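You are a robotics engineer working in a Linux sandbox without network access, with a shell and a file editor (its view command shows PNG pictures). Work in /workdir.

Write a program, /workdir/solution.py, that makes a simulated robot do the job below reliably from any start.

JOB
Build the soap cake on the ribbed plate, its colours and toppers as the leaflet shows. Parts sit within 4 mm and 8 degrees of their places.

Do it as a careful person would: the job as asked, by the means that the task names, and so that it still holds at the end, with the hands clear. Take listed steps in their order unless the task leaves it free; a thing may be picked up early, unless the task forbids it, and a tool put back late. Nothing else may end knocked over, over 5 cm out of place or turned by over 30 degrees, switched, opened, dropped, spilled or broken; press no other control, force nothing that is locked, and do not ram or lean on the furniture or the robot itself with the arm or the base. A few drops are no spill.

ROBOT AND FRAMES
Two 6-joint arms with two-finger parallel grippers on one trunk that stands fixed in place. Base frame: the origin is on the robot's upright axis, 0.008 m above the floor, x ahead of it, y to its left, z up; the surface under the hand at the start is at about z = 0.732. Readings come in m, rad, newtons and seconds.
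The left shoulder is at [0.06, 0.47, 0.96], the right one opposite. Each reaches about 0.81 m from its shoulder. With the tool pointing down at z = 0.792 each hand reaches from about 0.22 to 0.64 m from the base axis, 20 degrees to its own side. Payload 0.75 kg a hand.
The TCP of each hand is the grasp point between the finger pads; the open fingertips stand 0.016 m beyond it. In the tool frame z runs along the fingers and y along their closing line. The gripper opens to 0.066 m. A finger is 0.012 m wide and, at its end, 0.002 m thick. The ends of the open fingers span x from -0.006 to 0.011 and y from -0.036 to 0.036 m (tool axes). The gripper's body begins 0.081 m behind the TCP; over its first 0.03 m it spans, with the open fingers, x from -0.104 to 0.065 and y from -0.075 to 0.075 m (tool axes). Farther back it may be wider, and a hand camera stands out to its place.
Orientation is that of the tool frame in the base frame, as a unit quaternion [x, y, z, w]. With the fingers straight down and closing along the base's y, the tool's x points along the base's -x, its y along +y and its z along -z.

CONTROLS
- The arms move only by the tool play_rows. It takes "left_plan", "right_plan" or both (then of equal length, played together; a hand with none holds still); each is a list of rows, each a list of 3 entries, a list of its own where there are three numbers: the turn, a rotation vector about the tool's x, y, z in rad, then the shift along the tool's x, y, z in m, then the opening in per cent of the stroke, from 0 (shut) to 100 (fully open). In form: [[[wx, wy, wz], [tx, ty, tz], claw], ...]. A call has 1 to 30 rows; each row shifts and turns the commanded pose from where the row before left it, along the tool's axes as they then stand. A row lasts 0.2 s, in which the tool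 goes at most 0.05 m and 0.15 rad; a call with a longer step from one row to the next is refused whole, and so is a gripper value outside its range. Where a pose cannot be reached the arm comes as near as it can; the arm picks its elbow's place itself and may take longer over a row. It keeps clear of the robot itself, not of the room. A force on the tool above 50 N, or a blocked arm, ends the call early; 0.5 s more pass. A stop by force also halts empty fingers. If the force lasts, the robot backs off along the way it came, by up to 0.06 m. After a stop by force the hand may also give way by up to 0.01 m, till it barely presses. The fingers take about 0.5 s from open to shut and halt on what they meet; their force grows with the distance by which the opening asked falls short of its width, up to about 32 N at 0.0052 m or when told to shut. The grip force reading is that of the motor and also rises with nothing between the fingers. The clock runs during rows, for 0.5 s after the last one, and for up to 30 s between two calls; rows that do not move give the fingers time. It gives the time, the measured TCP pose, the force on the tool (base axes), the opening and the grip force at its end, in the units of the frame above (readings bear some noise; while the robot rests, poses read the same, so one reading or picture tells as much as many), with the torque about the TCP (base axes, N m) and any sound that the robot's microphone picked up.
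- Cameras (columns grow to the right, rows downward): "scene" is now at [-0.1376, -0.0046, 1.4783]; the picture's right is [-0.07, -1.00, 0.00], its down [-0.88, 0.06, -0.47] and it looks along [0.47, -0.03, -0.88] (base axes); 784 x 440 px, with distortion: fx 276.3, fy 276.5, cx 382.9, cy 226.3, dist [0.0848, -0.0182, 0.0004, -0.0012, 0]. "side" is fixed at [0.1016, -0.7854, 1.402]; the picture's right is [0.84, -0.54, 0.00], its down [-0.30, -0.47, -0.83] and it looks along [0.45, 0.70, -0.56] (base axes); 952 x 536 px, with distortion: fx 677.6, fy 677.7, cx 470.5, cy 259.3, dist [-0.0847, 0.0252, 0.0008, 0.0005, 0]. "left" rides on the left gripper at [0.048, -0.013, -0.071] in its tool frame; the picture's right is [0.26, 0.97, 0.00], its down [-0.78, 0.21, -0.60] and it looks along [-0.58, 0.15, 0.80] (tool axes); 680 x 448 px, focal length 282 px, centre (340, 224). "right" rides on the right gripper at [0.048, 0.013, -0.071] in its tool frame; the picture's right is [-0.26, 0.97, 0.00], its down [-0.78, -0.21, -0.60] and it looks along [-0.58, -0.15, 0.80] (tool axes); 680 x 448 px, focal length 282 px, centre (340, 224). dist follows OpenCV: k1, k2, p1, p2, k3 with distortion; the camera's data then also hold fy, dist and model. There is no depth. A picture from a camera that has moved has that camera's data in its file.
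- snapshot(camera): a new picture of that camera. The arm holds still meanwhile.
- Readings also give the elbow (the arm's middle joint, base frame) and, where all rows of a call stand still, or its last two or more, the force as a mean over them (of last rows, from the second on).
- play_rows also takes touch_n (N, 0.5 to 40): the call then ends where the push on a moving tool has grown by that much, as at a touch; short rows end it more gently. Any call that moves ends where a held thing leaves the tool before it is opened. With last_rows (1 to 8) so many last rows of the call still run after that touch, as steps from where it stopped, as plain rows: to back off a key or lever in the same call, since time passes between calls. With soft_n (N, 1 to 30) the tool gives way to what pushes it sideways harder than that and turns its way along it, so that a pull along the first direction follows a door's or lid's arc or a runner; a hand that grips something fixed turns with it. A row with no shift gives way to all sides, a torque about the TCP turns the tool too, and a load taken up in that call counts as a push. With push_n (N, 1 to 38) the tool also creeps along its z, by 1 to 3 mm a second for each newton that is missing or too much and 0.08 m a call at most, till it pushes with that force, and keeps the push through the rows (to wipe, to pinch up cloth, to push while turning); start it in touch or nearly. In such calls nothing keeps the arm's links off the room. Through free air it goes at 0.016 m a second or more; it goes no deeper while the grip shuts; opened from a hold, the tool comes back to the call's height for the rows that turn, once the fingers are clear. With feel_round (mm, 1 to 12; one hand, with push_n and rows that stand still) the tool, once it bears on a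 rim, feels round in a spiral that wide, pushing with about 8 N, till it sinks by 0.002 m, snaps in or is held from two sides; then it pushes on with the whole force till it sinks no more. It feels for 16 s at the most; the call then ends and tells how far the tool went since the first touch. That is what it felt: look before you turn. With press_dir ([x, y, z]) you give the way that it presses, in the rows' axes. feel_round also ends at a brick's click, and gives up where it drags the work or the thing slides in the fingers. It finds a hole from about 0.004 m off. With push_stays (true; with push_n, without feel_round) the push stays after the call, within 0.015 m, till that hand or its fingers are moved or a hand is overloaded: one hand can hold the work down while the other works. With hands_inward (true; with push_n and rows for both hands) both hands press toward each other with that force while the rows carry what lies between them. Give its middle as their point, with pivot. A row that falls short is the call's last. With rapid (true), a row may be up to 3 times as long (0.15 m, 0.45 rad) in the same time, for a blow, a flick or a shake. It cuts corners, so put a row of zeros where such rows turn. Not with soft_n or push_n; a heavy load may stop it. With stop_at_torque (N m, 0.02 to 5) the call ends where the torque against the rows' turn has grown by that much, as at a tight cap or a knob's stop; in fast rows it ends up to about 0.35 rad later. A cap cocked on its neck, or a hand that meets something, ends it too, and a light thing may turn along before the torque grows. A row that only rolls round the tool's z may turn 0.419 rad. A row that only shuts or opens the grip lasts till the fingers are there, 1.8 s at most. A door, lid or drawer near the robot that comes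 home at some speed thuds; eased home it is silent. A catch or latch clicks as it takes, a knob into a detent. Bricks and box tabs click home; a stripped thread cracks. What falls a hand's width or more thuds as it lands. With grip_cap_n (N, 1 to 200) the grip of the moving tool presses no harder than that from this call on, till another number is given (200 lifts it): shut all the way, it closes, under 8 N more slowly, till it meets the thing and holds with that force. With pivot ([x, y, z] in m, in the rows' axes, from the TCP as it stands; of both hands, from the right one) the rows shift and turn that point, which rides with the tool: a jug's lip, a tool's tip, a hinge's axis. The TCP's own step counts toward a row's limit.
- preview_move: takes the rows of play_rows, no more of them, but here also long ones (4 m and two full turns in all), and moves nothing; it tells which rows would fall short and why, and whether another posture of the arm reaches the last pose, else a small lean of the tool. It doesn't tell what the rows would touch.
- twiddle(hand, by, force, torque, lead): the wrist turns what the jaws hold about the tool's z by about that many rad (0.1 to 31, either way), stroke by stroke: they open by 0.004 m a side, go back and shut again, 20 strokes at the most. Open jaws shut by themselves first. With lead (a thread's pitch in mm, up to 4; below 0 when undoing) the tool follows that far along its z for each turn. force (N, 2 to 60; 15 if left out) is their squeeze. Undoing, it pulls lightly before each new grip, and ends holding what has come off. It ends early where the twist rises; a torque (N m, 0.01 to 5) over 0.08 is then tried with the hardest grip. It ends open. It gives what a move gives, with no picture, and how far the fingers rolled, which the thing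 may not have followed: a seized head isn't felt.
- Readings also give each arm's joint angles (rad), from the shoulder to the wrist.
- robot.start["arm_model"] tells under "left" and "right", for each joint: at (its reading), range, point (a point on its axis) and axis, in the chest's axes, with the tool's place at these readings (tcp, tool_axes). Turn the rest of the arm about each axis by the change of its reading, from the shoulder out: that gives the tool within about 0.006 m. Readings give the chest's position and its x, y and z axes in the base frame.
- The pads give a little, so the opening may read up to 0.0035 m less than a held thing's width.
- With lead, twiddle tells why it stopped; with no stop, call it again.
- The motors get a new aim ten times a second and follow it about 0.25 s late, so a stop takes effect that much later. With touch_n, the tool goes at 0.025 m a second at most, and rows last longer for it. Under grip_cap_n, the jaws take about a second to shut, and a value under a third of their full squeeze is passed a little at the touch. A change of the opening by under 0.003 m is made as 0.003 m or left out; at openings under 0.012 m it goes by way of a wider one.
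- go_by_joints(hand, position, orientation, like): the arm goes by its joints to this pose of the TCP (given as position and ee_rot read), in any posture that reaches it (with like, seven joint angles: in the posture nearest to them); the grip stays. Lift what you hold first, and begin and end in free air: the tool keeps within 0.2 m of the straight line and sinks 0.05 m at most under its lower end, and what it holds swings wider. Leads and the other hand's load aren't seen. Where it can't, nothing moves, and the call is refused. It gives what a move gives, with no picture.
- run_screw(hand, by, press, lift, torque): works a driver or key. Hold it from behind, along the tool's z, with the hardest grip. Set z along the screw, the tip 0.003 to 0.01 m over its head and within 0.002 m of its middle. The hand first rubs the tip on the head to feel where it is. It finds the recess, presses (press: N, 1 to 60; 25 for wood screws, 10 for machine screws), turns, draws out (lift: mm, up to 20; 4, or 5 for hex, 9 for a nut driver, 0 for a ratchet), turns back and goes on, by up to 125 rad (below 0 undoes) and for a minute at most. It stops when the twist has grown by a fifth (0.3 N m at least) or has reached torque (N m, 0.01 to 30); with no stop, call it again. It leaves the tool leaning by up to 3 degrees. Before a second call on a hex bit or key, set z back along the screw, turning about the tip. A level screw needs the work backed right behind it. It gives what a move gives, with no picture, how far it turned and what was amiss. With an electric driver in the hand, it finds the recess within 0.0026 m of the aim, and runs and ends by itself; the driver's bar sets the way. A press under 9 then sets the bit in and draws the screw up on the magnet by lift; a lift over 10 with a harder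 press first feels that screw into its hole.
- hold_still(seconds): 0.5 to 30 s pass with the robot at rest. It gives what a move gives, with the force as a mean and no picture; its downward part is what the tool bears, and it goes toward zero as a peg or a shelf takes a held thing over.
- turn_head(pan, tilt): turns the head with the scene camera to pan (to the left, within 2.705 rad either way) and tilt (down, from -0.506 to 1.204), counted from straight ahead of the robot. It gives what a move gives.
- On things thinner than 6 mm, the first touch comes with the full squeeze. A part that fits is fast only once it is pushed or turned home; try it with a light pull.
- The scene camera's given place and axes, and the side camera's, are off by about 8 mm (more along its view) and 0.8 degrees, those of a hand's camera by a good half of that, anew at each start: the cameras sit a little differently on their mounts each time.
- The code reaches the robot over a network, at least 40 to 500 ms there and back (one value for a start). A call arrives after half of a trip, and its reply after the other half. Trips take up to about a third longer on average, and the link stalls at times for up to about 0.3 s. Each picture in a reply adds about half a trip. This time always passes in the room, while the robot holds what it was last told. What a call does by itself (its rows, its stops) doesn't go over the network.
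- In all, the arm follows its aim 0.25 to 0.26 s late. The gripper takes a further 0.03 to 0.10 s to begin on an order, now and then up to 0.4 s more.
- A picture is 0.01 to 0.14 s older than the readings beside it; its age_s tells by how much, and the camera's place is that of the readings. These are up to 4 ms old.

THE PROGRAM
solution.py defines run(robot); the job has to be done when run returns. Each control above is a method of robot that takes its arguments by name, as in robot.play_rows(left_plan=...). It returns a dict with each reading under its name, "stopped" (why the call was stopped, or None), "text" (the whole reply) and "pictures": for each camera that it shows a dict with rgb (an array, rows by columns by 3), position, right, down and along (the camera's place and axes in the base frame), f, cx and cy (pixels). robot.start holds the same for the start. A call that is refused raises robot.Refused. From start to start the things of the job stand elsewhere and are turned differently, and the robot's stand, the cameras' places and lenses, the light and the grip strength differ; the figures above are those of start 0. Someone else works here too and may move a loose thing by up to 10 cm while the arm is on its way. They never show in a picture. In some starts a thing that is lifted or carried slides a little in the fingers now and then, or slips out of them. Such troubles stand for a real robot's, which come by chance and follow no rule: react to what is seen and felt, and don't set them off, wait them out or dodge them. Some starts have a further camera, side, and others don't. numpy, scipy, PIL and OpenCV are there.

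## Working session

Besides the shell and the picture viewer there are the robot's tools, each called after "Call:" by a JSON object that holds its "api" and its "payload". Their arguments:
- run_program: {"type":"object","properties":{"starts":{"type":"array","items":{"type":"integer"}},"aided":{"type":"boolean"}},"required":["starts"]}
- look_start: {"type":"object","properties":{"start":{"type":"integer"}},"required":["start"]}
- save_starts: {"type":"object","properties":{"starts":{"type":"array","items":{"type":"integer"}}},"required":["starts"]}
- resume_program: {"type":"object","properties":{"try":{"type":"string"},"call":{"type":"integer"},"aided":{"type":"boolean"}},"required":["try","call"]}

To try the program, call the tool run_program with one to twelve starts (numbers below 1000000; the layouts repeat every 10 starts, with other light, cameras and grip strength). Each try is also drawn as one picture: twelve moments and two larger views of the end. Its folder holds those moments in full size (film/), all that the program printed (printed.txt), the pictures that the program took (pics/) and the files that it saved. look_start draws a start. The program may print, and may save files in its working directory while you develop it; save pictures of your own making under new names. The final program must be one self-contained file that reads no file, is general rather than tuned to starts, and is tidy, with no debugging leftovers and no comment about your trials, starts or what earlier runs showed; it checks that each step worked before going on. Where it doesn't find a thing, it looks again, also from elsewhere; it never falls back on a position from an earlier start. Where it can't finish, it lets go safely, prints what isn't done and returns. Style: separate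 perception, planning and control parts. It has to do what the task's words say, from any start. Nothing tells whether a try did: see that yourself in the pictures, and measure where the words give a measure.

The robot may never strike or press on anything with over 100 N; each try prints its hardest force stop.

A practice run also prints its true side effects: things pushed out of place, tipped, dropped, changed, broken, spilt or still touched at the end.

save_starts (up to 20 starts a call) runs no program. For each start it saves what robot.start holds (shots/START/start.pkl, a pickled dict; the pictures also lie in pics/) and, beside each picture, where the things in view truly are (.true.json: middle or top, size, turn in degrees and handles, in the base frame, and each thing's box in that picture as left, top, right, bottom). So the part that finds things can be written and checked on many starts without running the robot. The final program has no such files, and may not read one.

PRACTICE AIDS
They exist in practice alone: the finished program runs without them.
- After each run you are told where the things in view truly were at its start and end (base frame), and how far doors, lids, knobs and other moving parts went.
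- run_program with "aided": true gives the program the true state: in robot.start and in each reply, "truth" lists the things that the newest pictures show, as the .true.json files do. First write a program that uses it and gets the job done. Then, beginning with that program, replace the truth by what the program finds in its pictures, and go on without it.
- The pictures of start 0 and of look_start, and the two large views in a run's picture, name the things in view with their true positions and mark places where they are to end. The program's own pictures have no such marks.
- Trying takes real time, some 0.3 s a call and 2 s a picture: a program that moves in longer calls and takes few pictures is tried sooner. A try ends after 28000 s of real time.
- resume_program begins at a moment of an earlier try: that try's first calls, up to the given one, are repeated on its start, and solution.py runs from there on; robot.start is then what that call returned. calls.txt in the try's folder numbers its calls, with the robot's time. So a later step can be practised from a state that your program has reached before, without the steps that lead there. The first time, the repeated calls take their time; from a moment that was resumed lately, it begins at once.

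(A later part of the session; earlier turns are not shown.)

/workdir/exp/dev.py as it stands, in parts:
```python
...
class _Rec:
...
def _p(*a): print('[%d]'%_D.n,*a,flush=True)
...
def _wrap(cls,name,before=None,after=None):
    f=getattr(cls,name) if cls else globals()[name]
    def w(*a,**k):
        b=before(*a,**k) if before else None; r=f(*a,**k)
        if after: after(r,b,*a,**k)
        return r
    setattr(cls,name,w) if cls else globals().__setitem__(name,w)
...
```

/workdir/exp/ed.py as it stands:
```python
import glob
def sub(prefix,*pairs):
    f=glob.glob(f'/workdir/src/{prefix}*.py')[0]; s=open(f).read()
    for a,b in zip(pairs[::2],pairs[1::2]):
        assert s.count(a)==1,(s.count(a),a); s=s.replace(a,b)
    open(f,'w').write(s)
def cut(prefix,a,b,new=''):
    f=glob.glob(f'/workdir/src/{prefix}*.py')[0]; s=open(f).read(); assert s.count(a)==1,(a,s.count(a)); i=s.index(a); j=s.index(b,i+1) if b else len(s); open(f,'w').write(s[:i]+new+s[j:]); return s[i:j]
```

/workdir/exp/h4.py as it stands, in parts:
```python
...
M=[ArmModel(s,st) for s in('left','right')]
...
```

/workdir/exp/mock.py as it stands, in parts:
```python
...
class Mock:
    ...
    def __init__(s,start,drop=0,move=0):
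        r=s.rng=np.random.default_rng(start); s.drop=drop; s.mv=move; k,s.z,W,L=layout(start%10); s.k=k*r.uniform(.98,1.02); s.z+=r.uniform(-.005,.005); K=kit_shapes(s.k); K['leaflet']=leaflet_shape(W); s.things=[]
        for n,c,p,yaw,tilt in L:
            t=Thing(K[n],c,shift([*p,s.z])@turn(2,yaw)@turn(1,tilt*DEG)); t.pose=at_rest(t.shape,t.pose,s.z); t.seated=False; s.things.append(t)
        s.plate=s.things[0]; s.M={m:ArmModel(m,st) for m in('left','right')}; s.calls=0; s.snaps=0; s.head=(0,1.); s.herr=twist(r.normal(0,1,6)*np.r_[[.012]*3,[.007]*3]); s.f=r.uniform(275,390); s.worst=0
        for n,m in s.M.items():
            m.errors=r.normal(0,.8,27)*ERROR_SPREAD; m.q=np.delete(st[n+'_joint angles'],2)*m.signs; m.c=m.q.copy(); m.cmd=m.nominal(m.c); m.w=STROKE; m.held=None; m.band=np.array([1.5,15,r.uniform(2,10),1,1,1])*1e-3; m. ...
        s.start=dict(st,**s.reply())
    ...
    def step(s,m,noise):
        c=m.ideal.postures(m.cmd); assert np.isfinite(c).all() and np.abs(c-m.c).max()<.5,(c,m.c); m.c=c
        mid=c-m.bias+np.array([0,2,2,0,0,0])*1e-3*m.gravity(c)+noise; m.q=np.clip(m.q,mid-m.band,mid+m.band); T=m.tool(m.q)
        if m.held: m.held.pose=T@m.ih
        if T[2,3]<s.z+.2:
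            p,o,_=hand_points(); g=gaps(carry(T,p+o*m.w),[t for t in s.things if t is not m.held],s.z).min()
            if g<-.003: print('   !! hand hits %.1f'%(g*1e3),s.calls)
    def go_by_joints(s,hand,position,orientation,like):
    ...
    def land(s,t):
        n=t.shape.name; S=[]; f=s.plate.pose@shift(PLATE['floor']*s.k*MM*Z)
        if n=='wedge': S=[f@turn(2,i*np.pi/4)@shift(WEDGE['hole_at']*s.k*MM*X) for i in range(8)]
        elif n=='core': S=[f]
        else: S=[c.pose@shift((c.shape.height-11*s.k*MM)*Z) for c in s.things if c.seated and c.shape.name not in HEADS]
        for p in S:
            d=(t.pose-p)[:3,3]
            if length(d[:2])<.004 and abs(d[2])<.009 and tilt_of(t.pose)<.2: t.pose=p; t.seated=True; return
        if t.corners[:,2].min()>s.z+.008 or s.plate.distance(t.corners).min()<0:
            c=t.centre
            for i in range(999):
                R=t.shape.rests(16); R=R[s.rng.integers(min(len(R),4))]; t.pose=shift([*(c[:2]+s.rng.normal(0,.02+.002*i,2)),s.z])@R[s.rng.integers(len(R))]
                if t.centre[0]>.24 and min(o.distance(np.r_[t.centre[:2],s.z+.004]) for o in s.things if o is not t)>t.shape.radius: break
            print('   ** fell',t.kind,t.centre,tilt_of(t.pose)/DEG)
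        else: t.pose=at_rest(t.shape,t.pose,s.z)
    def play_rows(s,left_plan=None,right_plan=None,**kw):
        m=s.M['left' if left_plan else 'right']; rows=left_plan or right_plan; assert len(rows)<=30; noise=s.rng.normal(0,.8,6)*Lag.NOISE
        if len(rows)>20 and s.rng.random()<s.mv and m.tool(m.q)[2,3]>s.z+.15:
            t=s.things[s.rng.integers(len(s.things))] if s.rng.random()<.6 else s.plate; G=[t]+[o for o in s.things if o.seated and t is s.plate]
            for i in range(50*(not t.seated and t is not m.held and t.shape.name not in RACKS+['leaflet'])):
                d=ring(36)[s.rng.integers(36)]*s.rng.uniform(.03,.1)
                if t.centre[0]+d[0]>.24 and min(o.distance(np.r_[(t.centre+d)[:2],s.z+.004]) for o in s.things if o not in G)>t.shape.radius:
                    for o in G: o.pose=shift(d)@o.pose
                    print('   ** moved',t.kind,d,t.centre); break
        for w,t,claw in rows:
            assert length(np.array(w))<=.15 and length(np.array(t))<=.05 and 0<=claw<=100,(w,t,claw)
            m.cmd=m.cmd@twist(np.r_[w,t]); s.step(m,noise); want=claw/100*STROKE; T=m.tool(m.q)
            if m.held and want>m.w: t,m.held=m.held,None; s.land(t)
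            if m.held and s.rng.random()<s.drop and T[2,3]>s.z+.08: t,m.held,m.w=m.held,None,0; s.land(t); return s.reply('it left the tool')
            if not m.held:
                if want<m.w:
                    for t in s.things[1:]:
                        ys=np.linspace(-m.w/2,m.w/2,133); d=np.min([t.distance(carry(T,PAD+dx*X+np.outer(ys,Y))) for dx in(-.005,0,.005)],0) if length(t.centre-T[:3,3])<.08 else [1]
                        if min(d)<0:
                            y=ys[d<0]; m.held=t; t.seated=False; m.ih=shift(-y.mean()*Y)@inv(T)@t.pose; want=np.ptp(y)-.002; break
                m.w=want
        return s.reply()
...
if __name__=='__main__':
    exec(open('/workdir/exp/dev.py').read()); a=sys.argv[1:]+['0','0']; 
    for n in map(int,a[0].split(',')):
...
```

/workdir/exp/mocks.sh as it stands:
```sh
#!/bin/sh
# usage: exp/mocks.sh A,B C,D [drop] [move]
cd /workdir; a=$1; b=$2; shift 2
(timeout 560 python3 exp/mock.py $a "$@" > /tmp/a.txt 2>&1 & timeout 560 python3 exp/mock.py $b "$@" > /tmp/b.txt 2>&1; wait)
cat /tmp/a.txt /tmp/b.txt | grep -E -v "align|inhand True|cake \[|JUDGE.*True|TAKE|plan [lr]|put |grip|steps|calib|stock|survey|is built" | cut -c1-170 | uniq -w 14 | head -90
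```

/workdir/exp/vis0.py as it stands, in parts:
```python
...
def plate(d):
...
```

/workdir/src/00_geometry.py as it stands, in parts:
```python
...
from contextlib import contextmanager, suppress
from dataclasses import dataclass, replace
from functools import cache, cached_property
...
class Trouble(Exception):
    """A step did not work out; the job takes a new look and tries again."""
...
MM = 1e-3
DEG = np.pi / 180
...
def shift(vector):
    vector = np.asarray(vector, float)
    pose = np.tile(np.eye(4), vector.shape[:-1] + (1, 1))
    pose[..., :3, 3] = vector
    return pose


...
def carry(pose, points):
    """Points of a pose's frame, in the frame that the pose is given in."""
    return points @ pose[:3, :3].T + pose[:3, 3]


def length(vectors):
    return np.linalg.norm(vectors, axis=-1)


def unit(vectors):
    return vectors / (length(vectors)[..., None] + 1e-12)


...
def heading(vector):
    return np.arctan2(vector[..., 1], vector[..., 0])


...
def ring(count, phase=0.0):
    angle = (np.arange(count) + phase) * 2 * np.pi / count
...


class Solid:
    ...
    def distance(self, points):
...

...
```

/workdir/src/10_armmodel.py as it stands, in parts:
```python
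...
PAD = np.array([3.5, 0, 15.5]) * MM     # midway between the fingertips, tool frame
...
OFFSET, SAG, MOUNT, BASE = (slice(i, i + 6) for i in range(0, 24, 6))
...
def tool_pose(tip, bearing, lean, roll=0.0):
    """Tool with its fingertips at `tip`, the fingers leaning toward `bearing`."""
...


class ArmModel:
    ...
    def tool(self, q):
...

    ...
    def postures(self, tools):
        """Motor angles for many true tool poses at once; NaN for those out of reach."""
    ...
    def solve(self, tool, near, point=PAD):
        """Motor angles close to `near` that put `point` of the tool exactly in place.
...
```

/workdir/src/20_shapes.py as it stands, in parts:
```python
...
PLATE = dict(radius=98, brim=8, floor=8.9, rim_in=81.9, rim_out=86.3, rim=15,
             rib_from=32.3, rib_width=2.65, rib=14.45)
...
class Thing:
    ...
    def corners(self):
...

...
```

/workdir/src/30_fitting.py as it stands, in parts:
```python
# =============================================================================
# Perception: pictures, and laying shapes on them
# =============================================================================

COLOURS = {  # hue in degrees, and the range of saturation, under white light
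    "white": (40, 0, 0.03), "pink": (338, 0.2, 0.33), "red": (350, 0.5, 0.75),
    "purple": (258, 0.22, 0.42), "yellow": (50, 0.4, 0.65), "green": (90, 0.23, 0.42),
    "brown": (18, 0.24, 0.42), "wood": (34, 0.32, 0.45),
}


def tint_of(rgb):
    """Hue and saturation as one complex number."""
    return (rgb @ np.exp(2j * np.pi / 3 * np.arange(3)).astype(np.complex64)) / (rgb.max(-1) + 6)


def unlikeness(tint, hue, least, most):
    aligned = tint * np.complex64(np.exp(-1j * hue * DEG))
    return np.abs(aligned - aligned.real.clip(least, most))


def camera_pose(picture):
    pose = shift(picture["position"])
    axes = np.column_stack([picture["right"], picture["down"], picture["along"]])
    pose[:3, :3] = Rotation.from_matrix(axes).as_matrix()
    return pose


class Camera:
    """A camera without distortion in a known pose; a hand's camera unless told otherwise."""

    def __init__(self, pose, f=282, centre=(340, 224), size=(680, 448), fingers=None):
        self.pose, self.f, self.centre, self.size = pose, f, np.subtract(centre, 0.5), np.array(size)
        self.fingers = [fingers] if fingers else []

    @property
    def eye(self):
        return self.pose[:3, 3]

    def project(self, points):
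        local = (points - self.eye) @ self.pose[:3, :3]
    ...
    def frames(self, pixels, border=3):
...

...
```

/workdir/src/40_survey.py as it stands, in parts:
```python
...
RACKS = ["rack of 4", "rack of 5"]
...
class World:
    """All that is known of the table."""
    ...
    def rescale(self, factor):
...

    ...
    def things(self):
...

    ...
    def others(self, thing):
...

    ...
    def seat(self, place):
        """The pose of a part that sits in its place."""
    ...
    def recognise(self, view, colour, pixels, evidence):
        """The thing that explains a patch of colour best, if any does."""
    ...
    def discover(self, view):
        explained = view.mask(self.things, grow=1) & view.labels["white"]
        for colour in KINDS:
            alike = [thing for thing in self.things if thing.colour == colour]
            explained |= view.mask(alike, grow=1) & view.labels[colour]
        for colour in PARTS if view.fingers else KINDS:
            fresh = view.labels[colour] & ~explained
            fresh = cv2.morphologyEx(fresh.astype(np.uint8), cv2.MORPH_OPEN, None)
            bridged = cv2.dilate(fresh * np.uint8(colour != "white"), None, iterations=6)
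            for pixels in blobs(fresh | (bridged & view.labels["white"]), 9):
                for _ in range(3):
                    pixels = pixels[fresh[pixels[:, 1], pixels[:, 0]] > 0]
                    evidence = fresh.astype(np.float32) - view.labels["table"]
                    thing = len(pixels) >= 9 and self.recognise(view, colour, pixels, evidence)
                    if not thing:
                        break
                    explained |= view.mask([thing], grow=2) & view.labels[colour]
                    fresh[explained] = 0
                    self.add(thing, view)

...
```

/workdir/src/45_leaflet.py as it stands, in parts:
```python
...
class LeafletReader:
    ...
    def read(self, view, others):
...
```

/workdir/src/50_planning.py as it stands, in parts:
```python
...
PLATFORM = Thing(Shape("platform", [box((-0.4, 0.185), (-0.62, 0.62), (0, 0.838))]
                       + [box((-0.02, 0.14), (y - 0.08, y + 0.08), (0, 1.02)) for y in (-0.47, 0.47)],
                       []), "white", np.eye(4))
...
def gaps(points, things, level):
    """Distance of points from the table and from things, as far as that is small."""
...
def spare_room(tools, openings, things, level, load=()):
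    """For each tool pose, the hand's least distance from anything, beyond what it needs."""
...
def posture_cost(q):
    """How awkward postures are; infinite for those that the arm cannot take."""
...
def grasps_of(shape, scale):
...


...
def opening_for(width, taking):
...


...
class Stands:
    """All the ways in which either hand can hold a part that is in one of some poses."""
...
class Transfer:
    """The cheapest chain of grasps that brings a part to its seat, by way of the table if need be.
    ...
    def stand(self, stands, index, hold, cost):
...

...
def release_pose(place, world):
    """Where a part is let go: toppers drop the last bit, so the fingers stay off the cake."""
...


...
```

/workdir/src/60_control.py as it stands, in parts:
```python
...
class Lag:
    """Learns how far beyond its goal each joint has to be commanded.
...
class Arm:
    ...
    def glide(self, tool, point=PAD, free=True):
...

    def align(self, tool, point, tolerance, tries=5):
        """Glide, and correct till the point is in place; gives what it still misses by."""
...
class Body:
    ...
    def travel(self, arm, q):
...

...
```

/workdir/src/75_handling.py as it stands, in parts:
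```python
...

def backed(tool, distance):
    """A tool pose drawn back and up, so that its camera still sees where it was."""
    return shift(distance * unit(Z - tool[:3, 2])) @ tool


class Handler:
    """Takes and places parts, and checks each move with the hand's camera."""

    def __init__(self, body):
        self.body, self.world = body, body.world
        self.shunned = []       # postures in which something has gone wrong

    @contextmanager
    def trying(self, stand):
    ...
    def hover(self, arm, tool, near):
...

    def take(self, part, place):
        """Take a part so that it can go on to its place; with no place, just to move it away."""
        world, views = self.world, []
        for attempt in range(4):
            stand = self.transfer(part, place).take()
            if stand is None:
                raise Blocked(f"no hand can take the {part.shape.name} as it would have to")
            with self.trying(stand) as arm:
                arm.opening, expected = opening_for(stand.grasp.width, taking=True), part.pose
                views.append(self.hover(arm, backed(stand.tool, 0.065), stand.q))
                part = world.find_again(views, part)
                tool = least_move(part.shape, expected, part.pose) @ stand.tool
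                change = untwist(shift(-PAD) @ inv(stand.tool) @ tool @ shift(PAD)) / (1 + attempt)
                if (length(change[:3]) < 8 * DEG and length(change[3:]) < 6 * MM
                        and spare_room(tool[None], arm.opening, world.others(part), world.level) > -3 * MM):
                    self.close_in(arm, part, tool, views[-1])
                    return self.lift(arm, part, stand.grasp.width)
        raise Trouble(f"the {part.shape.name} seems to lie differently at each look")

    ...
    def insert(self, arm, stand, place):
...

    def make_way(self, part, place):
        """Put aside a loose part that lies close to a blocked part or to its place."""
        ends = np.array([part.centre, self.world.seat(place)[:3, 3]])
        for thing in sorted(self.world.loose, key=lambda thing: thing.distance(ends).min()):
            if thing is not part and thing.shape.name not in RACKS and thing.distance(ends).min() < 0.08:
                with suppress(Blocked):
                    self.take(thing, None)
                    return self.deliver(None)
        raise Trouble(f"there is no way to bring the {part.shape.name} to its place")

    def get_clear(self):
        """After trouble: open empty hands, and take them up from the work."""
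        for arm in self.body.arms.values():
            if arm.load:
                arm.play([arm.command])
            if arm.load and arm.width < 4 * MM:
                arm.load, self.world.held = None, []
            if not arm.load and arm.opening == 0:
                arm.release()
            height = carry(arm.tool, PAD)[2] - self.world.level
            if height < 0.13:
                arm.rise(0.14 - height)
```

```bash
cd /workdir && sed -n 1,32p /tmp/a.txt | cut -c1-150;  sed -n '/== start 8/,$p' /tmp/b.txt | sed -n '2,8p;16,28p' | cut -c1-150; sed -n '/== start 8/,$p' /tmp/b.txt | grep -A1 "TAKE.*slot 6" | head -8| cut -c1-150
```

```text
[68] calib [ 0.509 -0.015  0.745] yaw 3.2 scale 0.991 20 misfit [0.4 0.6 0.7]
[68] calib [ 0.509 -0.015  0.745] yaw 3.2 scale 0.991 27 misfit [0.4 0.5 0.7]
[68] stock {'rack of 5': 1, 'rack of 4': 1, 'wedge': 8, 'rose': 1, 'core': 1, 'berry': 4, 'swirl': 4}
[73] steps pink26 purple37 yellow04 green15 brownN white0246 red1357 pinkN
[82] steps pink26 purple37 yellow04 green15 brownN white0246 red1357 pinkN
[82] TAKE the pink wedge in slot 2 ('pink', 'wedge') [0.39  0.222 0.768] tilt 0
[82]   plan left famfull skew0 lean20 cost0.5 q[-0.54  0.67  1.56 -0.18  1.25  2.67]
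[85]   plan left famfull skew0 lean20 cost0.5 q[-0.53  0.68  1.54 -0.17  1.27  2.68]
[89]     align [ 0.4  0.6 -0.4] 2
[92]     align [0.5 0.1 0.3] 2
[94]     align [ 0.7  0.3 -0.1] 1
[96]   grip 49.5
[98]     inhand True [ 0.2  0.   0.   0.4  0.  -0.1] sup 0.92 83
[98]   put True left famfull skew0 lean20 cost0.1 q[-0.85  1.03  0.81  0.32  1.14 -1.04]
[101]     inhand True [-0. -0. -0.  0. -0. -0.] sup 0.88 79
[101]     cake [ 0.1 -0.   0.   0.  -0.2 -0.1] sup 0.98 79 part [ 0.2 -0.   0.2  1.1  4.6 38.8]
[105]     align [-0.   0.7 -0.8] 4
[110]     align [ 0.2 -0.2  2.6] 5
[111]     inhand True [ 0.  0.  0. -0.  0.  0.] sup 0.90 81
[111]     cake [ 0.1 -0.1  0.   0.   0.  -0. ] sup 0.96 54 part [ 0.   0.2 -0.1  0.3 -0.4 13.5]
[112]     align [ 0.2  0.3 -1.6] 1
[115]     inhand True [-0.  -0.1  0.  -0.   0.   0. ] sup 0.90 69
[115]     cake [ 0.1  0.   0.   0.1 -0.   0. ] sup 0.71 35 part [ 0.   0.1  0.1  1.1  1.3 -2.1]
   ** fell ('pink', 'wedge') [0.397 0.057 0.766] 0.0
[118]   JUDGE wedge 2 False [ 2.1 -5.   1.7  0.9  1.5 -1.7] sup 0.10 90
[123]   JUDGE wedge 2 False [ 1.2 -3.5  1.6 -0.2 -1.3  1.3] sup 0.24 78
[128]   JUDGE wedge 2 False [-12.8  -1.2   4.5   0.2  -2.6   1.5] sup 0.38 88
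[130]   JUDGE wedge 2 False [-1.6 -1.4  2.4  0.5  0.6 -0.5] sup 0.30 54
[130] TAKE the pink wedge in slot 6 ('pink', 'wedge') [ 0.577 -0.174  0.768] tilt 0
[130]   plan right famfull skew-6 lean0 cost1.4 q[ 0.56  1.04  0.74 -0.07  1.22 -0.7 ]
[136]     align [ 0.2 -0.6  2.9] 1
[138]     align [-0.7  0.6 -3.5] 1
[72] calib [ 0.488 -0.01   0.75 ] yaw 6.2 scale 1.025 20 misfit [0.3 0.4 0.5]
[72] calib [ 0.487 -0.01   0.75 ] yaw 6.2 scale 1.026 27 misfit [0.4 0.5 0.6]
[72] stock {'rack of 5': 1, 'rack of 4': 1, 'wedge': 8, 'rose': 1, 'core': 1, 'berry': 4, 'swirl': 4}
[85] steps pink26 purple37 yellow04 green15 brownN white0246 red1357 pinkN
[94] steps pink26 purple37 yellow04 green15 brownN white0246 red1357 pinkN
[94] TAKE the pink wedge in slot 2 ('pink', 'wedge') [0.559 0.171 0.774] tilt 0
[94]   plan left famfull skew0 lean10 cost1.7 q[-0.47  1.18  0.52 -0.15  1.42  1.98]
[110]     cake [-0.  -0.1  0.  -0.  -0.1  0.1] sup 0.98 100 part [ 0.4 -0.5  0.3  2.9  2.4 33.2]
[111]     align [ 0.4 -0.2  1.2] 1
[113]     align [0.8 0.  1.5] 2
[114]     inhand True [-0.  0. -0.  0.  0. -0.] sup 0.88 82
[114]     cake [ 0.1  0.   0.   0.  -0.   0.1] sup 0.98 84 part [-0.1  0.1  0.2  0.4 -0.6 12.6]
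[118]     align [0.6 0.1 0.5] 4
[121]     inhand True [-0. -0.  0. -0.  0.  0.] sup 0.86 68
[121]     cake [ 0.1  0.1  0.   0.   0.  -0.1] sup 0.84 73 part [ 0.2 -0.5 -0.   4.5  0.5 -4.6]
   ** fell ('pink', 'wedge') [0.527 0.124 0.768] 0.0
[124]   JUDGE wedge 2 False [-1.8 -0.6  0.4  0.5 -0.8 -1.5] sup 0.11 93
[129]   JUDGE wedge 2 False [-5.9 -1.4 -0.5  0.8 -1.8  2.6] sup 0.25 99
[131]   JUDGE wedge 2 False [-1.5 -3.   1.2 -1.  -0.2 -0.8] sup 0.12 96
[136]   JUDGE wedge 2 False [-7.   2.5  3.2  0.6 -0.9  4.4] sup 0.41 91
[169] TAKE the pink wedge in slot 6 ('pink', 'wedge') [ 0.781 -0.298  0.774] tilt 0
[169]   plan right famhigh side skew0 lean50 cost15.4 q[ 0.31  1.16  0.79 -0.55  0.35  0.79]
--
[248] TAKE the pink wedge in slot 6 ('pink', 'wedge') [ 0.781 -0.298  0.774] tilt 0
[248]   plan right famhigh side skew0 lean50 cost18.4 q[ 0.31  1.16  0.79 -0.55  0.35  0.79]
--
[309] TAKE the pink wedge in slot 6 ('pink', 'wedge') [ 0.777 -0.303  0.774] tilt 0
[309]   plan right famhigh side skew0 lean50 cost20.9 q[ 0.3   1.14  0.84 -0.59  0.34  0.83]
```

```bash
cd /workdir && python3 - <<'E'
s=open('exp/mock.py').read()
s=s.replace("noise=s.rng.normal(0,.8,6)*Lag.NOISE","noise=m.noise=s.rng.normal(0,.6,6)*Lag.NOISE if np.abs([r[1] for r in rows]).max()>1e-7 or not hasattr(m,'noise') else m.noise").replace("length(d[:2])<.004","length(d[:2])<.0055")
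open('exp/mock.py','w').write(s)
E
cat > /tmp/t.py <<'E'
exec(open('/workdir/exp/mock.py').read().split("\nif __name__==")[0])
r=Mock(9); w=World(); w.rescale(r.k); w.level=r.z; w.plate=r.plate; w.loose=r.things[1:]; m=r.M['right']
p=min(w.loose,key=lambda t:length(t.centre-[.78,-.3,.77])); print(p.centre,heading(p.pose[:,0])/DEG,heading(p.centre-m.shoulder)/DEG,length((p.centre-m.shoulder)[:2]),m.errors[:12],m.errors[BASE])
G=grasps_of(p.shape,r.k); S=Stands([m],p.shape,G,p.pose[None],True)
for i in np.argsort(S.cost):
    g=G[S.grasp[i]]; R={o.shape.name+o.colour:spare_room(S.tool[i:i+1],S.opening[i],[o],0)[0] for o in w.others(p)[::-1] if length(o.centre-p.centre)<.4}; k=min(R,key=R.get)
    print(g.family,g.lean,round(S.cost[i],1),k,round(R[k]*1e3,1),round(spare_room(S.tool[i:i+1],S.opening[i],w.others(p),r.z)[0]*1e3,1))
E
python3 /tmp/t.py; python3 exp/look.py /tmp/mock9 o 170-180 309-311
```

```text
[ 0.778 -0.308  0.768] 157.0 12.714558185601124 0.7360489114182562 [-0.012 -0.016 -0.004 -0.03   0.075 -0.047 -0.    -0.     0.002 -0.002 -0.008 -0.065] [ 0.002 -0.008  0.013  0.001 -0.002 -0.004]
('high side', np.float64(3.5342917352885173), 0) 50 4.4 leafletwhite 23.8 14.0
('side', np.float64(3.5342917352885173), 0) 50 4.6 berryred 17.2 7.8
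('side', np.float64(0.39269908169872414), 0) -50 5.2 berryred -0.6 -6.6
('high side', np.float64(0.39269908169872414), 0) -50 5.2 berryred -3.2 -3.2
```

View /workdir/view/a.png

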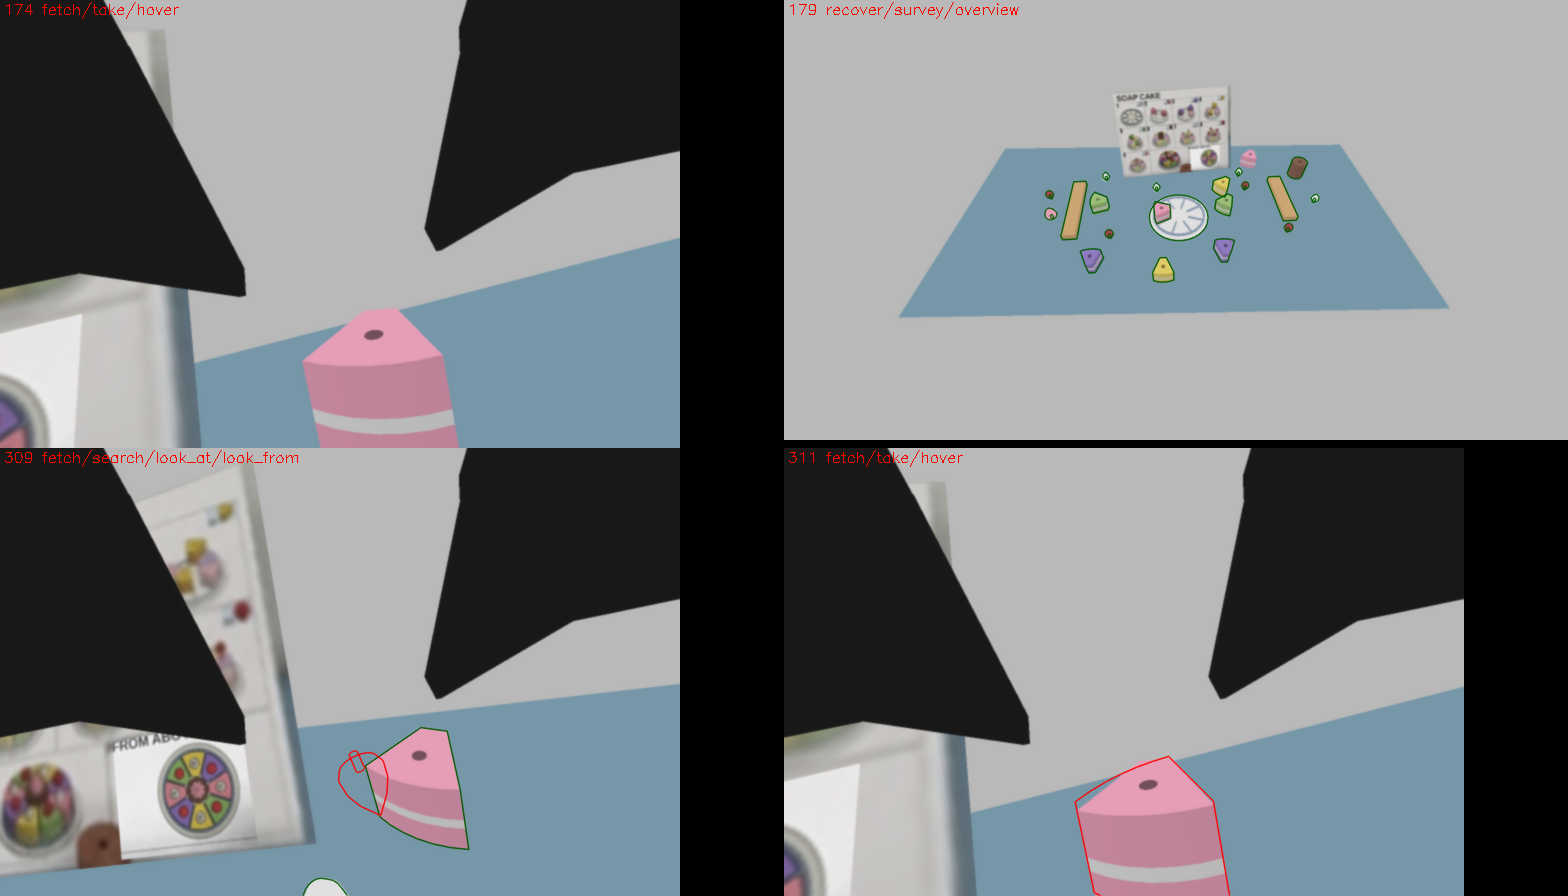

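```bash
cd /workdir && cat > /tmp/e.py <<'E'
import sys,cv2; sys.path.insert(0,'/workdir/exp')
from ed import *
sub('00','from dataclasses','from copy import copy\nfrom dataclasses')
sub('40','''                    thing = len(pixels) >= 9 and self.recognise(view, colour, pixels, evidence)
''','''                    whole = len(pixels) >= 9 and view.frames(pixels).mean() > 0.99
                    thing = whole and self.recognise(view, colour, pixels, evidence)
''')
sub('50','''# =============================================================================
# Planning: viewpoints and routes
# =============================================================================
''','''# =============================================================================
# Planning: making room
# =============================================================================

SHOVE = 0.022           # how far one stroke of the fingertips moves a thing


def parts_in_the_way(models, world, part, place):
    """The loose parts without which a part could be brought to its place."""
    bare = copy(world)
    bare.loose = [thing for thing in world.loose if thing is part or thing.shape.name in RACKS]
    transfer = Transfer(models, bare, part, release_pose(place, world), [])
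    take = transfer.take()
    if take is None:
        return []
    tools = np.array([take.tool, transfer.goal.tool[transfer.goal.cost.argmin()]])
    openings = [opening_for(take.grasp.width, taking) for taking in (True, False)]
    return [thing for thing in world.loose
            if thing not in bare.loose and spare_room(tools, openings, [thing], 0).min() < 0]


def strokes_on_part(world, part):
    """Start, end and cost of fingertip strokes that push a part to where it has more room."""
    others, (low, high) = [*world.others(part), PLATFORM], np.percentile(part.corners[:, 2], [0, 100])
    for way in ring(16):
        swept = part.corners + np.outer([0.4, 0.8, 1.2], SHOVE * way)[:, None] + 2 * MM * Z
        if gaps(swept, others, world.level).min() > -2 * MM:
            goal = part.centre + SHOVE * way
            cost = 100 * length(goal - 0.4 * X) - 300 * min(0.07, *(other.distance(goal) for other in others))
            back = (part.centre + way * ((part.corners - part.centre) @ way).min()) * [1, 1, 0]
            for height, run_up in product(((low + high) / 2, high - 5 * MM), (0, 0.008, 0.016, 0.026)):
                yield back + height * Z - run_up * way, back + height * Z + SHOVE * way, cost + 40 * height


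def strokes_on_plate(models, world, place):
    """The same for strokes that draw the plate by its rim, so that a place comes nearer."""
    for slot in set(range(8)) - {filled.slot for filled in world.built}:
        way = world.plate.pose[:3, :3] @ ring(8)[slot]
        rim = world.plate.pose[:3, 3] + (PLATE["rim_in"] * way + (PLATE["floor"] + 2) * Z) * world.scale * MM
        reach = min(length(world.seat(place)[:3, 3] + SHOVE * way - model.shoulder) for model in models)
        yield rim - 0.012 * way, rim + (SHOVE - 0.005) * way, 300 * reach


def best_shove(models, world, moved, strokes):
    """The arm, its posture and the tool's first and last pose for the best of some strokes."""
    best, best_cost = None, np.inf
    ends, costs = np.swapaxes([stroke[:2] for stroke in strokes], 0, 1), [stroke[2] for stroke in strokes]
    staying = [thing for thing in world.things if thing not in moved]
    for model, aside, lean, roll in product(models, (0, -40, 40), (0, 20, 40, 50), (0, -90, 90)):
        bearing = heading(moved[0].centre - model.shoulder) + aside * DEG
        tools = tool_pose(ends, bearing, lean * DEG, roll * DEG)
        q = model.postures(tools)
        room = np.minimum(spare_room(tools[0], 0, world.things, world.level),
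                          spare_room(tools[1], 0, staying, world.level))
        cost = costs + posture_cost(q).max(0) + np.where(room < -MM, np.inf, (1 - room / 0.003).clip(0))
        if cost.min() < best_cost:
            best, best_cost = (model.side, q[0, cost.argmin()], *tools[:, cost.argmin()]), cost.min()
    return best


# =============================================================================
# Planning: viewpoints and routes
# =============================================================================

def backed(tool, distance):
    """A tool pose drawn back and up, so that its camera still sees where it was."""
    return shift(distance * unit(Z - tool[:3, 2])) @ tool


def lookout(tool, opening, world):
    """A tool pose drawn back for a full view of a part, and raised as far as the room asks."""
    up, back = np.array([[5, 20, 40, 70], [70, 60, 40, 20]])[..., None] * MM * Z
    tools = shift(up) @ tool @ shift(-back)
    return tools[spare_room(tools, opening, world.things, world.level).clip(max=0.015).argmax()]

''')
cut('75','def backed','class Handler')
cut('75','    def make_way','    def get_clear','''    def make_way(self, part, place):
        """Put aside what blocks a part; failing that, push the part, or draw the plate nearer."""
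        world, models = self.world, self.body.models
        blockers = parts_in_the_way(models, world, part, place)
        for thing in blockers:
            with suppress(Blocked):
                return self.take(thing, None)
        if blockers or np.isfinite(self.transfer(part, place).finish).any():
            thing = [*blockers, part][0]
            thing.seen_from = np.inf
            self.shove([thing], list(strokes_on_part(world, thing)))
        else:
            self.shove(world.cake, list(strokes_on_plate(models, world, place)))
        raise Trouble(f"the {part.shape.name} could not be brought to its place as things lay")

    def shove(self, moved, strokes):
        plan = strokes and best_shove(self.body.models, self.world, moved, strokes)
        if plan:
            side, q, start, end = plan
            arm = self.body.arms[side]
            arm.opening = 0
            self.body.travel(arm, arm.model.solve(backed(start, 0.07), q))
            arm.align(backed(start, 0.015), PAD, 1.5 * MM)
            arm.align(start, PAD, 1.0 * MM, tries=3)
            arm.glide(end, free=False)

''')
sub('75','self.hover(arm, backed(stand.tool, 0.065), stand.q)','self.hover(arm, lookout(stand.tool, arm.opening, world), stand.q)',
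'''            if not arm.load and arm.opening == 0:
''','''            if not arm.load and arm.opening == 0 and arm.width > 1.5 * MM:
''')
s=open('/workdir/exp/mock.py').read()
s=s.replace("""            if g<-.003: print""","""            if m.w==0 and g<0 and hasattr(m,'last'):
                d=unit((T-m.last)[:3,3]*[1,1,0])*MM; P=carry(T,p)
                for t in s.things[1:]:
                    for i in range(30*(t.shape.name not in RACKS+['leaflet'] and not t.seated)):
                        if t.distance(P).min()<0: t.pose=shift(d)@t.pose; g=0
            if m.w==0 and hasattr(m,'last'):
                tip=carry(T,PAD); e=(tip-s.plate.centre)*[1,1,0]
                if tip[2]<s.z+.015 and .077*s.k<length(e)<.09*s.k:
                    for t in [t for t in s.things if t.seated]+[s.plate]: t.pose=shift(e-unit(e)*.077*s.k)@t.pose
            m.last=T
            if g<-.003: print""").replace("        s.plate=s.things[0]; ","        s.things[0].pose[0,3]+=float(os.environ.get('PX',0))\n        s.plate=s.things[0]; ")
open('/workdir/exp/mock.py','w').write(s)
open('/workdir/exp/dev.py','a').write("""_wrap(None,'best_shove',after=lambda r,b,m,w,T,s:_p('SHOVE',T[0].kind,T[0].centre,r and (r[0],r[1].round(2),(r[3]-r[2])[:3,3])))
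""")
E
python3 /tmp/e.py; exp/mocks.sh 2,12 9,19; PX=0.03 exp/mocks.sh 22 24
```

```text
[358]     inhand False [-0. -0. -0.  0.  0.  0.] sup 0.36 15
Looking again: the swirl is not in the fingers as it was.
[634] cpu 70
== start 2 seated 18 calls 635 snaps 184 72
[361]     inhand False [-0. -0. -0. -0.  0. -0.] sup 0.39 16
Looking again: the swirl is not in the fingers as it was.
[605] cpu 75
== start 12 seated 18 calls 606 snaps 179 77
Looking again: the wedge is not where it was seen.
[105]   JUDGE wedge 2 False [-0.5  0.2  0.7  0.1 -1.4 -1.4] sup 0.20 79
Looking again: the wedge is not where it was seen.
[118]   JUDGE wedge 2 False [-6.2  2.4 -2.5  1.1 -1.9  0.6] sup 0.28 81
Looking again: the wedge is not where it was seen.
[145]   JUDGE wedge 2 False [ 1.1  1.6 -1.1 -1.3  0.2 -1.6] sup 0.09 95
Looking again: the wedge is not where it was seen.
[225]   JUDGE wedge 6 False [ 0.  -3.3 -1.3  0.9 -0.6 -0.7] sup 0.25 51
Looking again: the wedge is not where it was seen.
[264]   JUDGE wedge 6 False [-1.2  0.7  0.2  2.7 -0.1  2.1] sup 0.18 99
Looking again: the wedge is not where it was seen.
[317]   JUDGE wedge 6 False [-2.7  1.  -0.5 -1.  -6.3 -1.4] sup 0.14 81
Looking again: the wedge is not where it was seen.
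[353]   JUDGE wedge 6 False [-1.   0.7  0.1  2.6 -0.2  2.2] sup 0.19 99
   !! hand hits -3.9 373
[885] cpu 108
== start 9 seated 18 calls 886 snaps 249 109
Looking again: the wedge is not where it was seen.
[119]   JUDGE wedge 6 False [ 0.7  1.3 -0.8 -3.4 -1.  -0.7] sup 0.15 71
Looking again: the wedge is not where it was seen.
[146]   JUDGE wedge 6 False [-1.2 -0.  -0.3  0.4 -0.1  0.6] sup 0.26 85
Looking again: the wedge is not where it was seen.
[166]   JUDGE wedge 6 False [-0.2 -4.1 -1.2  0.8  0.1  2.4] sup 0.29 91
Looking again: the wedge is not where it was seen.
[197]   JUDGE wedge 6 False [ 2.2 -3.9 -0.9  3.8  1.2 -1.2] sup 0.17 87
Looking again: the wedge is not where it was seen.
[235]   JUDGE wedge 6 False [ 8.5 -8.  -2.9  1.6  0.4  4. ] sup 0.36 91
Looking again: the wedge is not where it was seen.
[286]   JUDGE wedge 6 False [ 1.4 -1.6 -0.7 -0.   2.6  1.7] sup 0.19 99
Looking again: the wedge is not where it was seen.
[326]   JUDGE wedge 6 False [ 0.1  0.9 -0.6 -0.7  2.7 -2.5] sup 0.11 81
Looking again: no pink wedge is to be found.
Stopping: there is no headway after many tries. Not done: the pink wedge in slot 6, the purple wedge in slot 3, the purple wedge in slot 7, the yellow wedge in slot 0, th
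[408] cpu 85
== start 19 seated 1 calls 409 snaps 111 88
[402]     inhand False [ 0.  0. -0. -0.  0. -0.] sup 0.37 14
Looking again: the swirl is not in the fingers as it was.
[706] cpu 91
== start 22 seated 18 calls 707 snaps 197 99
   !! hand hits -6.9 339
[670] cpu 79
== start 24 seated 18 calls 671 snaps 196 86
```

```bash
cd /workdir && wc -l src/*.py && cat build.sh && cat src/70_scouting.py
```

```text
   151 src/00_geometry.py
   154 src/10_armmodel.py
   296 src/20_shapes.py
   257 src/30_fitting.py
    95 src/35_calibration.py
   345 src/40_survey.py
    91 src/45_leaflet.py
   459 src/50_planning.py
   177 src/60_control.py
   138 src/70_scouting.py
   218 src/75_handling.py
   109 src/80_job.py
  2490 total
#!/bin/sh
# usage: ./build.sh [extra.py ...]   extras are appended (development only)
cd /workdir && cat src/*.py "$@" | python3 -c "import sys;sys.stdout.write(sys.stdin.read().rstrip()+'\n')" > solution.py && python3 -m py_compile solution.py && wc -l solution.py
# =============================================================================
# Control: looking round
# =============================================================================

GAZES = [(0.0, 0.85), (0.15, 0.95), (-0.15, 0.75), (0.0, 1.05), (0.3, 0.8), (-0.3, 0.9)]


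class Scout:
    """Moves the cameras to find out what the job needs to know."""

    def __init__(self, body):
        self.body, self.world = body, body.world
        self.rng = np.random.default_rng(0)

    def get_bearings(self):
        """Find plate and leaflet, calibrate the arms on the plate, and take stock of the table."""
        for gaze in GAZES:
            if self.find_landmarks(self.body.overview(*gaze)) and self.calibrate_cameras(gaze):
                return
        raise Trouble("the plate and the leaflet were not found")

    def find_landmarks(self, view):
        world = self.world
        world.leaflet = find_leaflet(view, world.level)
        if not (world.leaflet and world.find_cake(view, height_doubt=25)):
            return False
        world.rescale(stand_on(world.plate, view.eye, world.level))
        return True

    def sight_plate_all_round(self, arm):
        plate, sightings = self.world.plate, []
        for q in varied_viewpoints(arm.model, self.world, 10, self.rng):
            view = self.body.look_from(arm.side, q)
            with suppress(Trouble):
                view.measure_light(plate.centre, 0.2)
                sightings.append(sight_plate(arm.model, arm.q, view, plate))
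        return list(filter(None, sightings))

    def calibrate_cameras(self, gaze):
        """Tells whether it worked; it does not if the plate was moved meanwhile."""
        body, world = self.body, self.world
        rough, sightings = world.plate.pose, []
        for arm in body.arms.values():
            own = self.sight_plate_all_round(arm)
            if len(own) < 7:
                return False
            arm.light = np.median([sighting.view.light for sighting in own], axis=0)
            sightings += own
        view = body.overview(*gaze)
        if not world.find_cake(view) or length((world.plate.pose - rough)[:2, 3]) > 5 * MM:
            return False
        pose = calibrate(body.models, sightings, rough)[0]
        sightings += filter(None, [sight_fingers(each.model, each.q, each.view) for each in sightings[::3]])
        pose, factor, misfits = calibrate(body.models, sightings, pose)
        error = aim_error(view, world.plate.pose[:3, 3], pose[:3, 3], factor)
        body.head_error, view.pose = body.head_error @ error, view.pose @ error
        world.rescale(factor)
        world.plate.pose, world.level = pose, pose[2, 3]
        world.leaflet, world.loose = find_leaflet(view, world.level), []
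        world.table = view.on_level(table_outline(view), world.level)
        world.review(view)
        return world.leaflet and np.percentile(misfits, 75) < 6

    def read_leaflet(self):
        """The steps of the leaflet, each as the places that it fills; two readings must agree."""
        world, readings = self.world, []
        reader = LeafletReader(world.leaflet)
        for _ in range(30):
            with suppress(Trouble):
                view = self.look_at(reader.targets(), 0.42, leans=(15, 60))
                reader.read(view, world.others(world.leaflet))
            if not reader.unread:
                steps, reader = reader.steps(), LeafletReader(world.leaflet)
                if steps and steps in readings:
                    return steps
                readings.append(steps)
        raise Trouble("the leaflet could not be read")

    def survey(self):
        """A new look at the whole table, after something was not as expected."""
        world, before = self.world, self.world.plate.pose
        for gaze in GAZES:
            view = self.body.overview(*gaze)
            if world.find_cake(view):
                change = untwist(inv(before) @ world.plate.pose)
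                if length(change[3:5]) < 5 * MM and abs(change[2]) < 5 * DEG:
                    world.move_cake(before)     # the hands' cameras have measured it more finely
                world.review(view)
                return view
        raise Trouble("the plate is not to be seen")

    def look_at(self, points, within, weights=1.0, leans=(0, 45)):
        """A hand's picture that shows as many of some points as can be."""
        viewpoint = best_viewpoint(self.body.models, self.world, points, weights * np.ones(len(points)),
                                   within, self.rng, leans)
        if not viewpoint:
            raise Trouble("no hand can look there")
        return self.body.look_from(*viewpoint)

    def examine(self, part):
        top = part.corners[part.corners[:, 2].argmax()] + 3 * MM * Z
        self.world.find_again([self.look_at(top[None], 0.26, leans=(0, 60))], part)

    def inspect(self):
        """Look at the unsure places till it is clear of each whether it is well filled."""
        world, verdicts = self.world, Counter()
        while world.unsure:
            places = sorted(world.unsure, key=lambda place: (place.name in HEADS, str(place)))
            tops = [carry(world.seat(place), np.array([0.02, 0, world.shapes[place.name].height + MM]))
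                    for place in places]
            view = self.look_at(np.array(tops), 0.25)
            if not world.track_cake(view):
                raise Trouble("the cake is not where it was")
            for place in filter(world.unsure.__contains__, places):
                verdicts[place, world.judge(view, place)] += 1
                if verdicts[place, None] > 6:
                    world.unsure.discard(place)
                if verdicts[place, False] > (2 if place in world.built else 0):
                    world.vacate(place)
                    world.review(view)

    def search(self, kind):
        """Look for a part with the head, then with the hands, first where the head cannot see."""
        world, overview = self.world, self.survey()
        spots = world.table_spots(0.025, inset=-0.06) + 0.015 * Z
        spots = spots[(PLATFORM.distance(spots) > 0.01) & (world.leaflet.distance(spots) > 0)]
        weights = np.where(overview.shows(spots, world.things, 12 * MM), 1.0, 3.0)
        for _ in range(16):
            if world.parts(kind):
                return
            view = self.look_at(spots, 0.33, weights)
            world.review(view)
            weights[view.shows(spots, world.things, 0) & (length(spots - view.eye) < 0.33)] *= 0.1
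        if not world.parts(kind):
            world.refuted.clear()
            raise Trouble("no {} {} is to be found".format(*kind))
```

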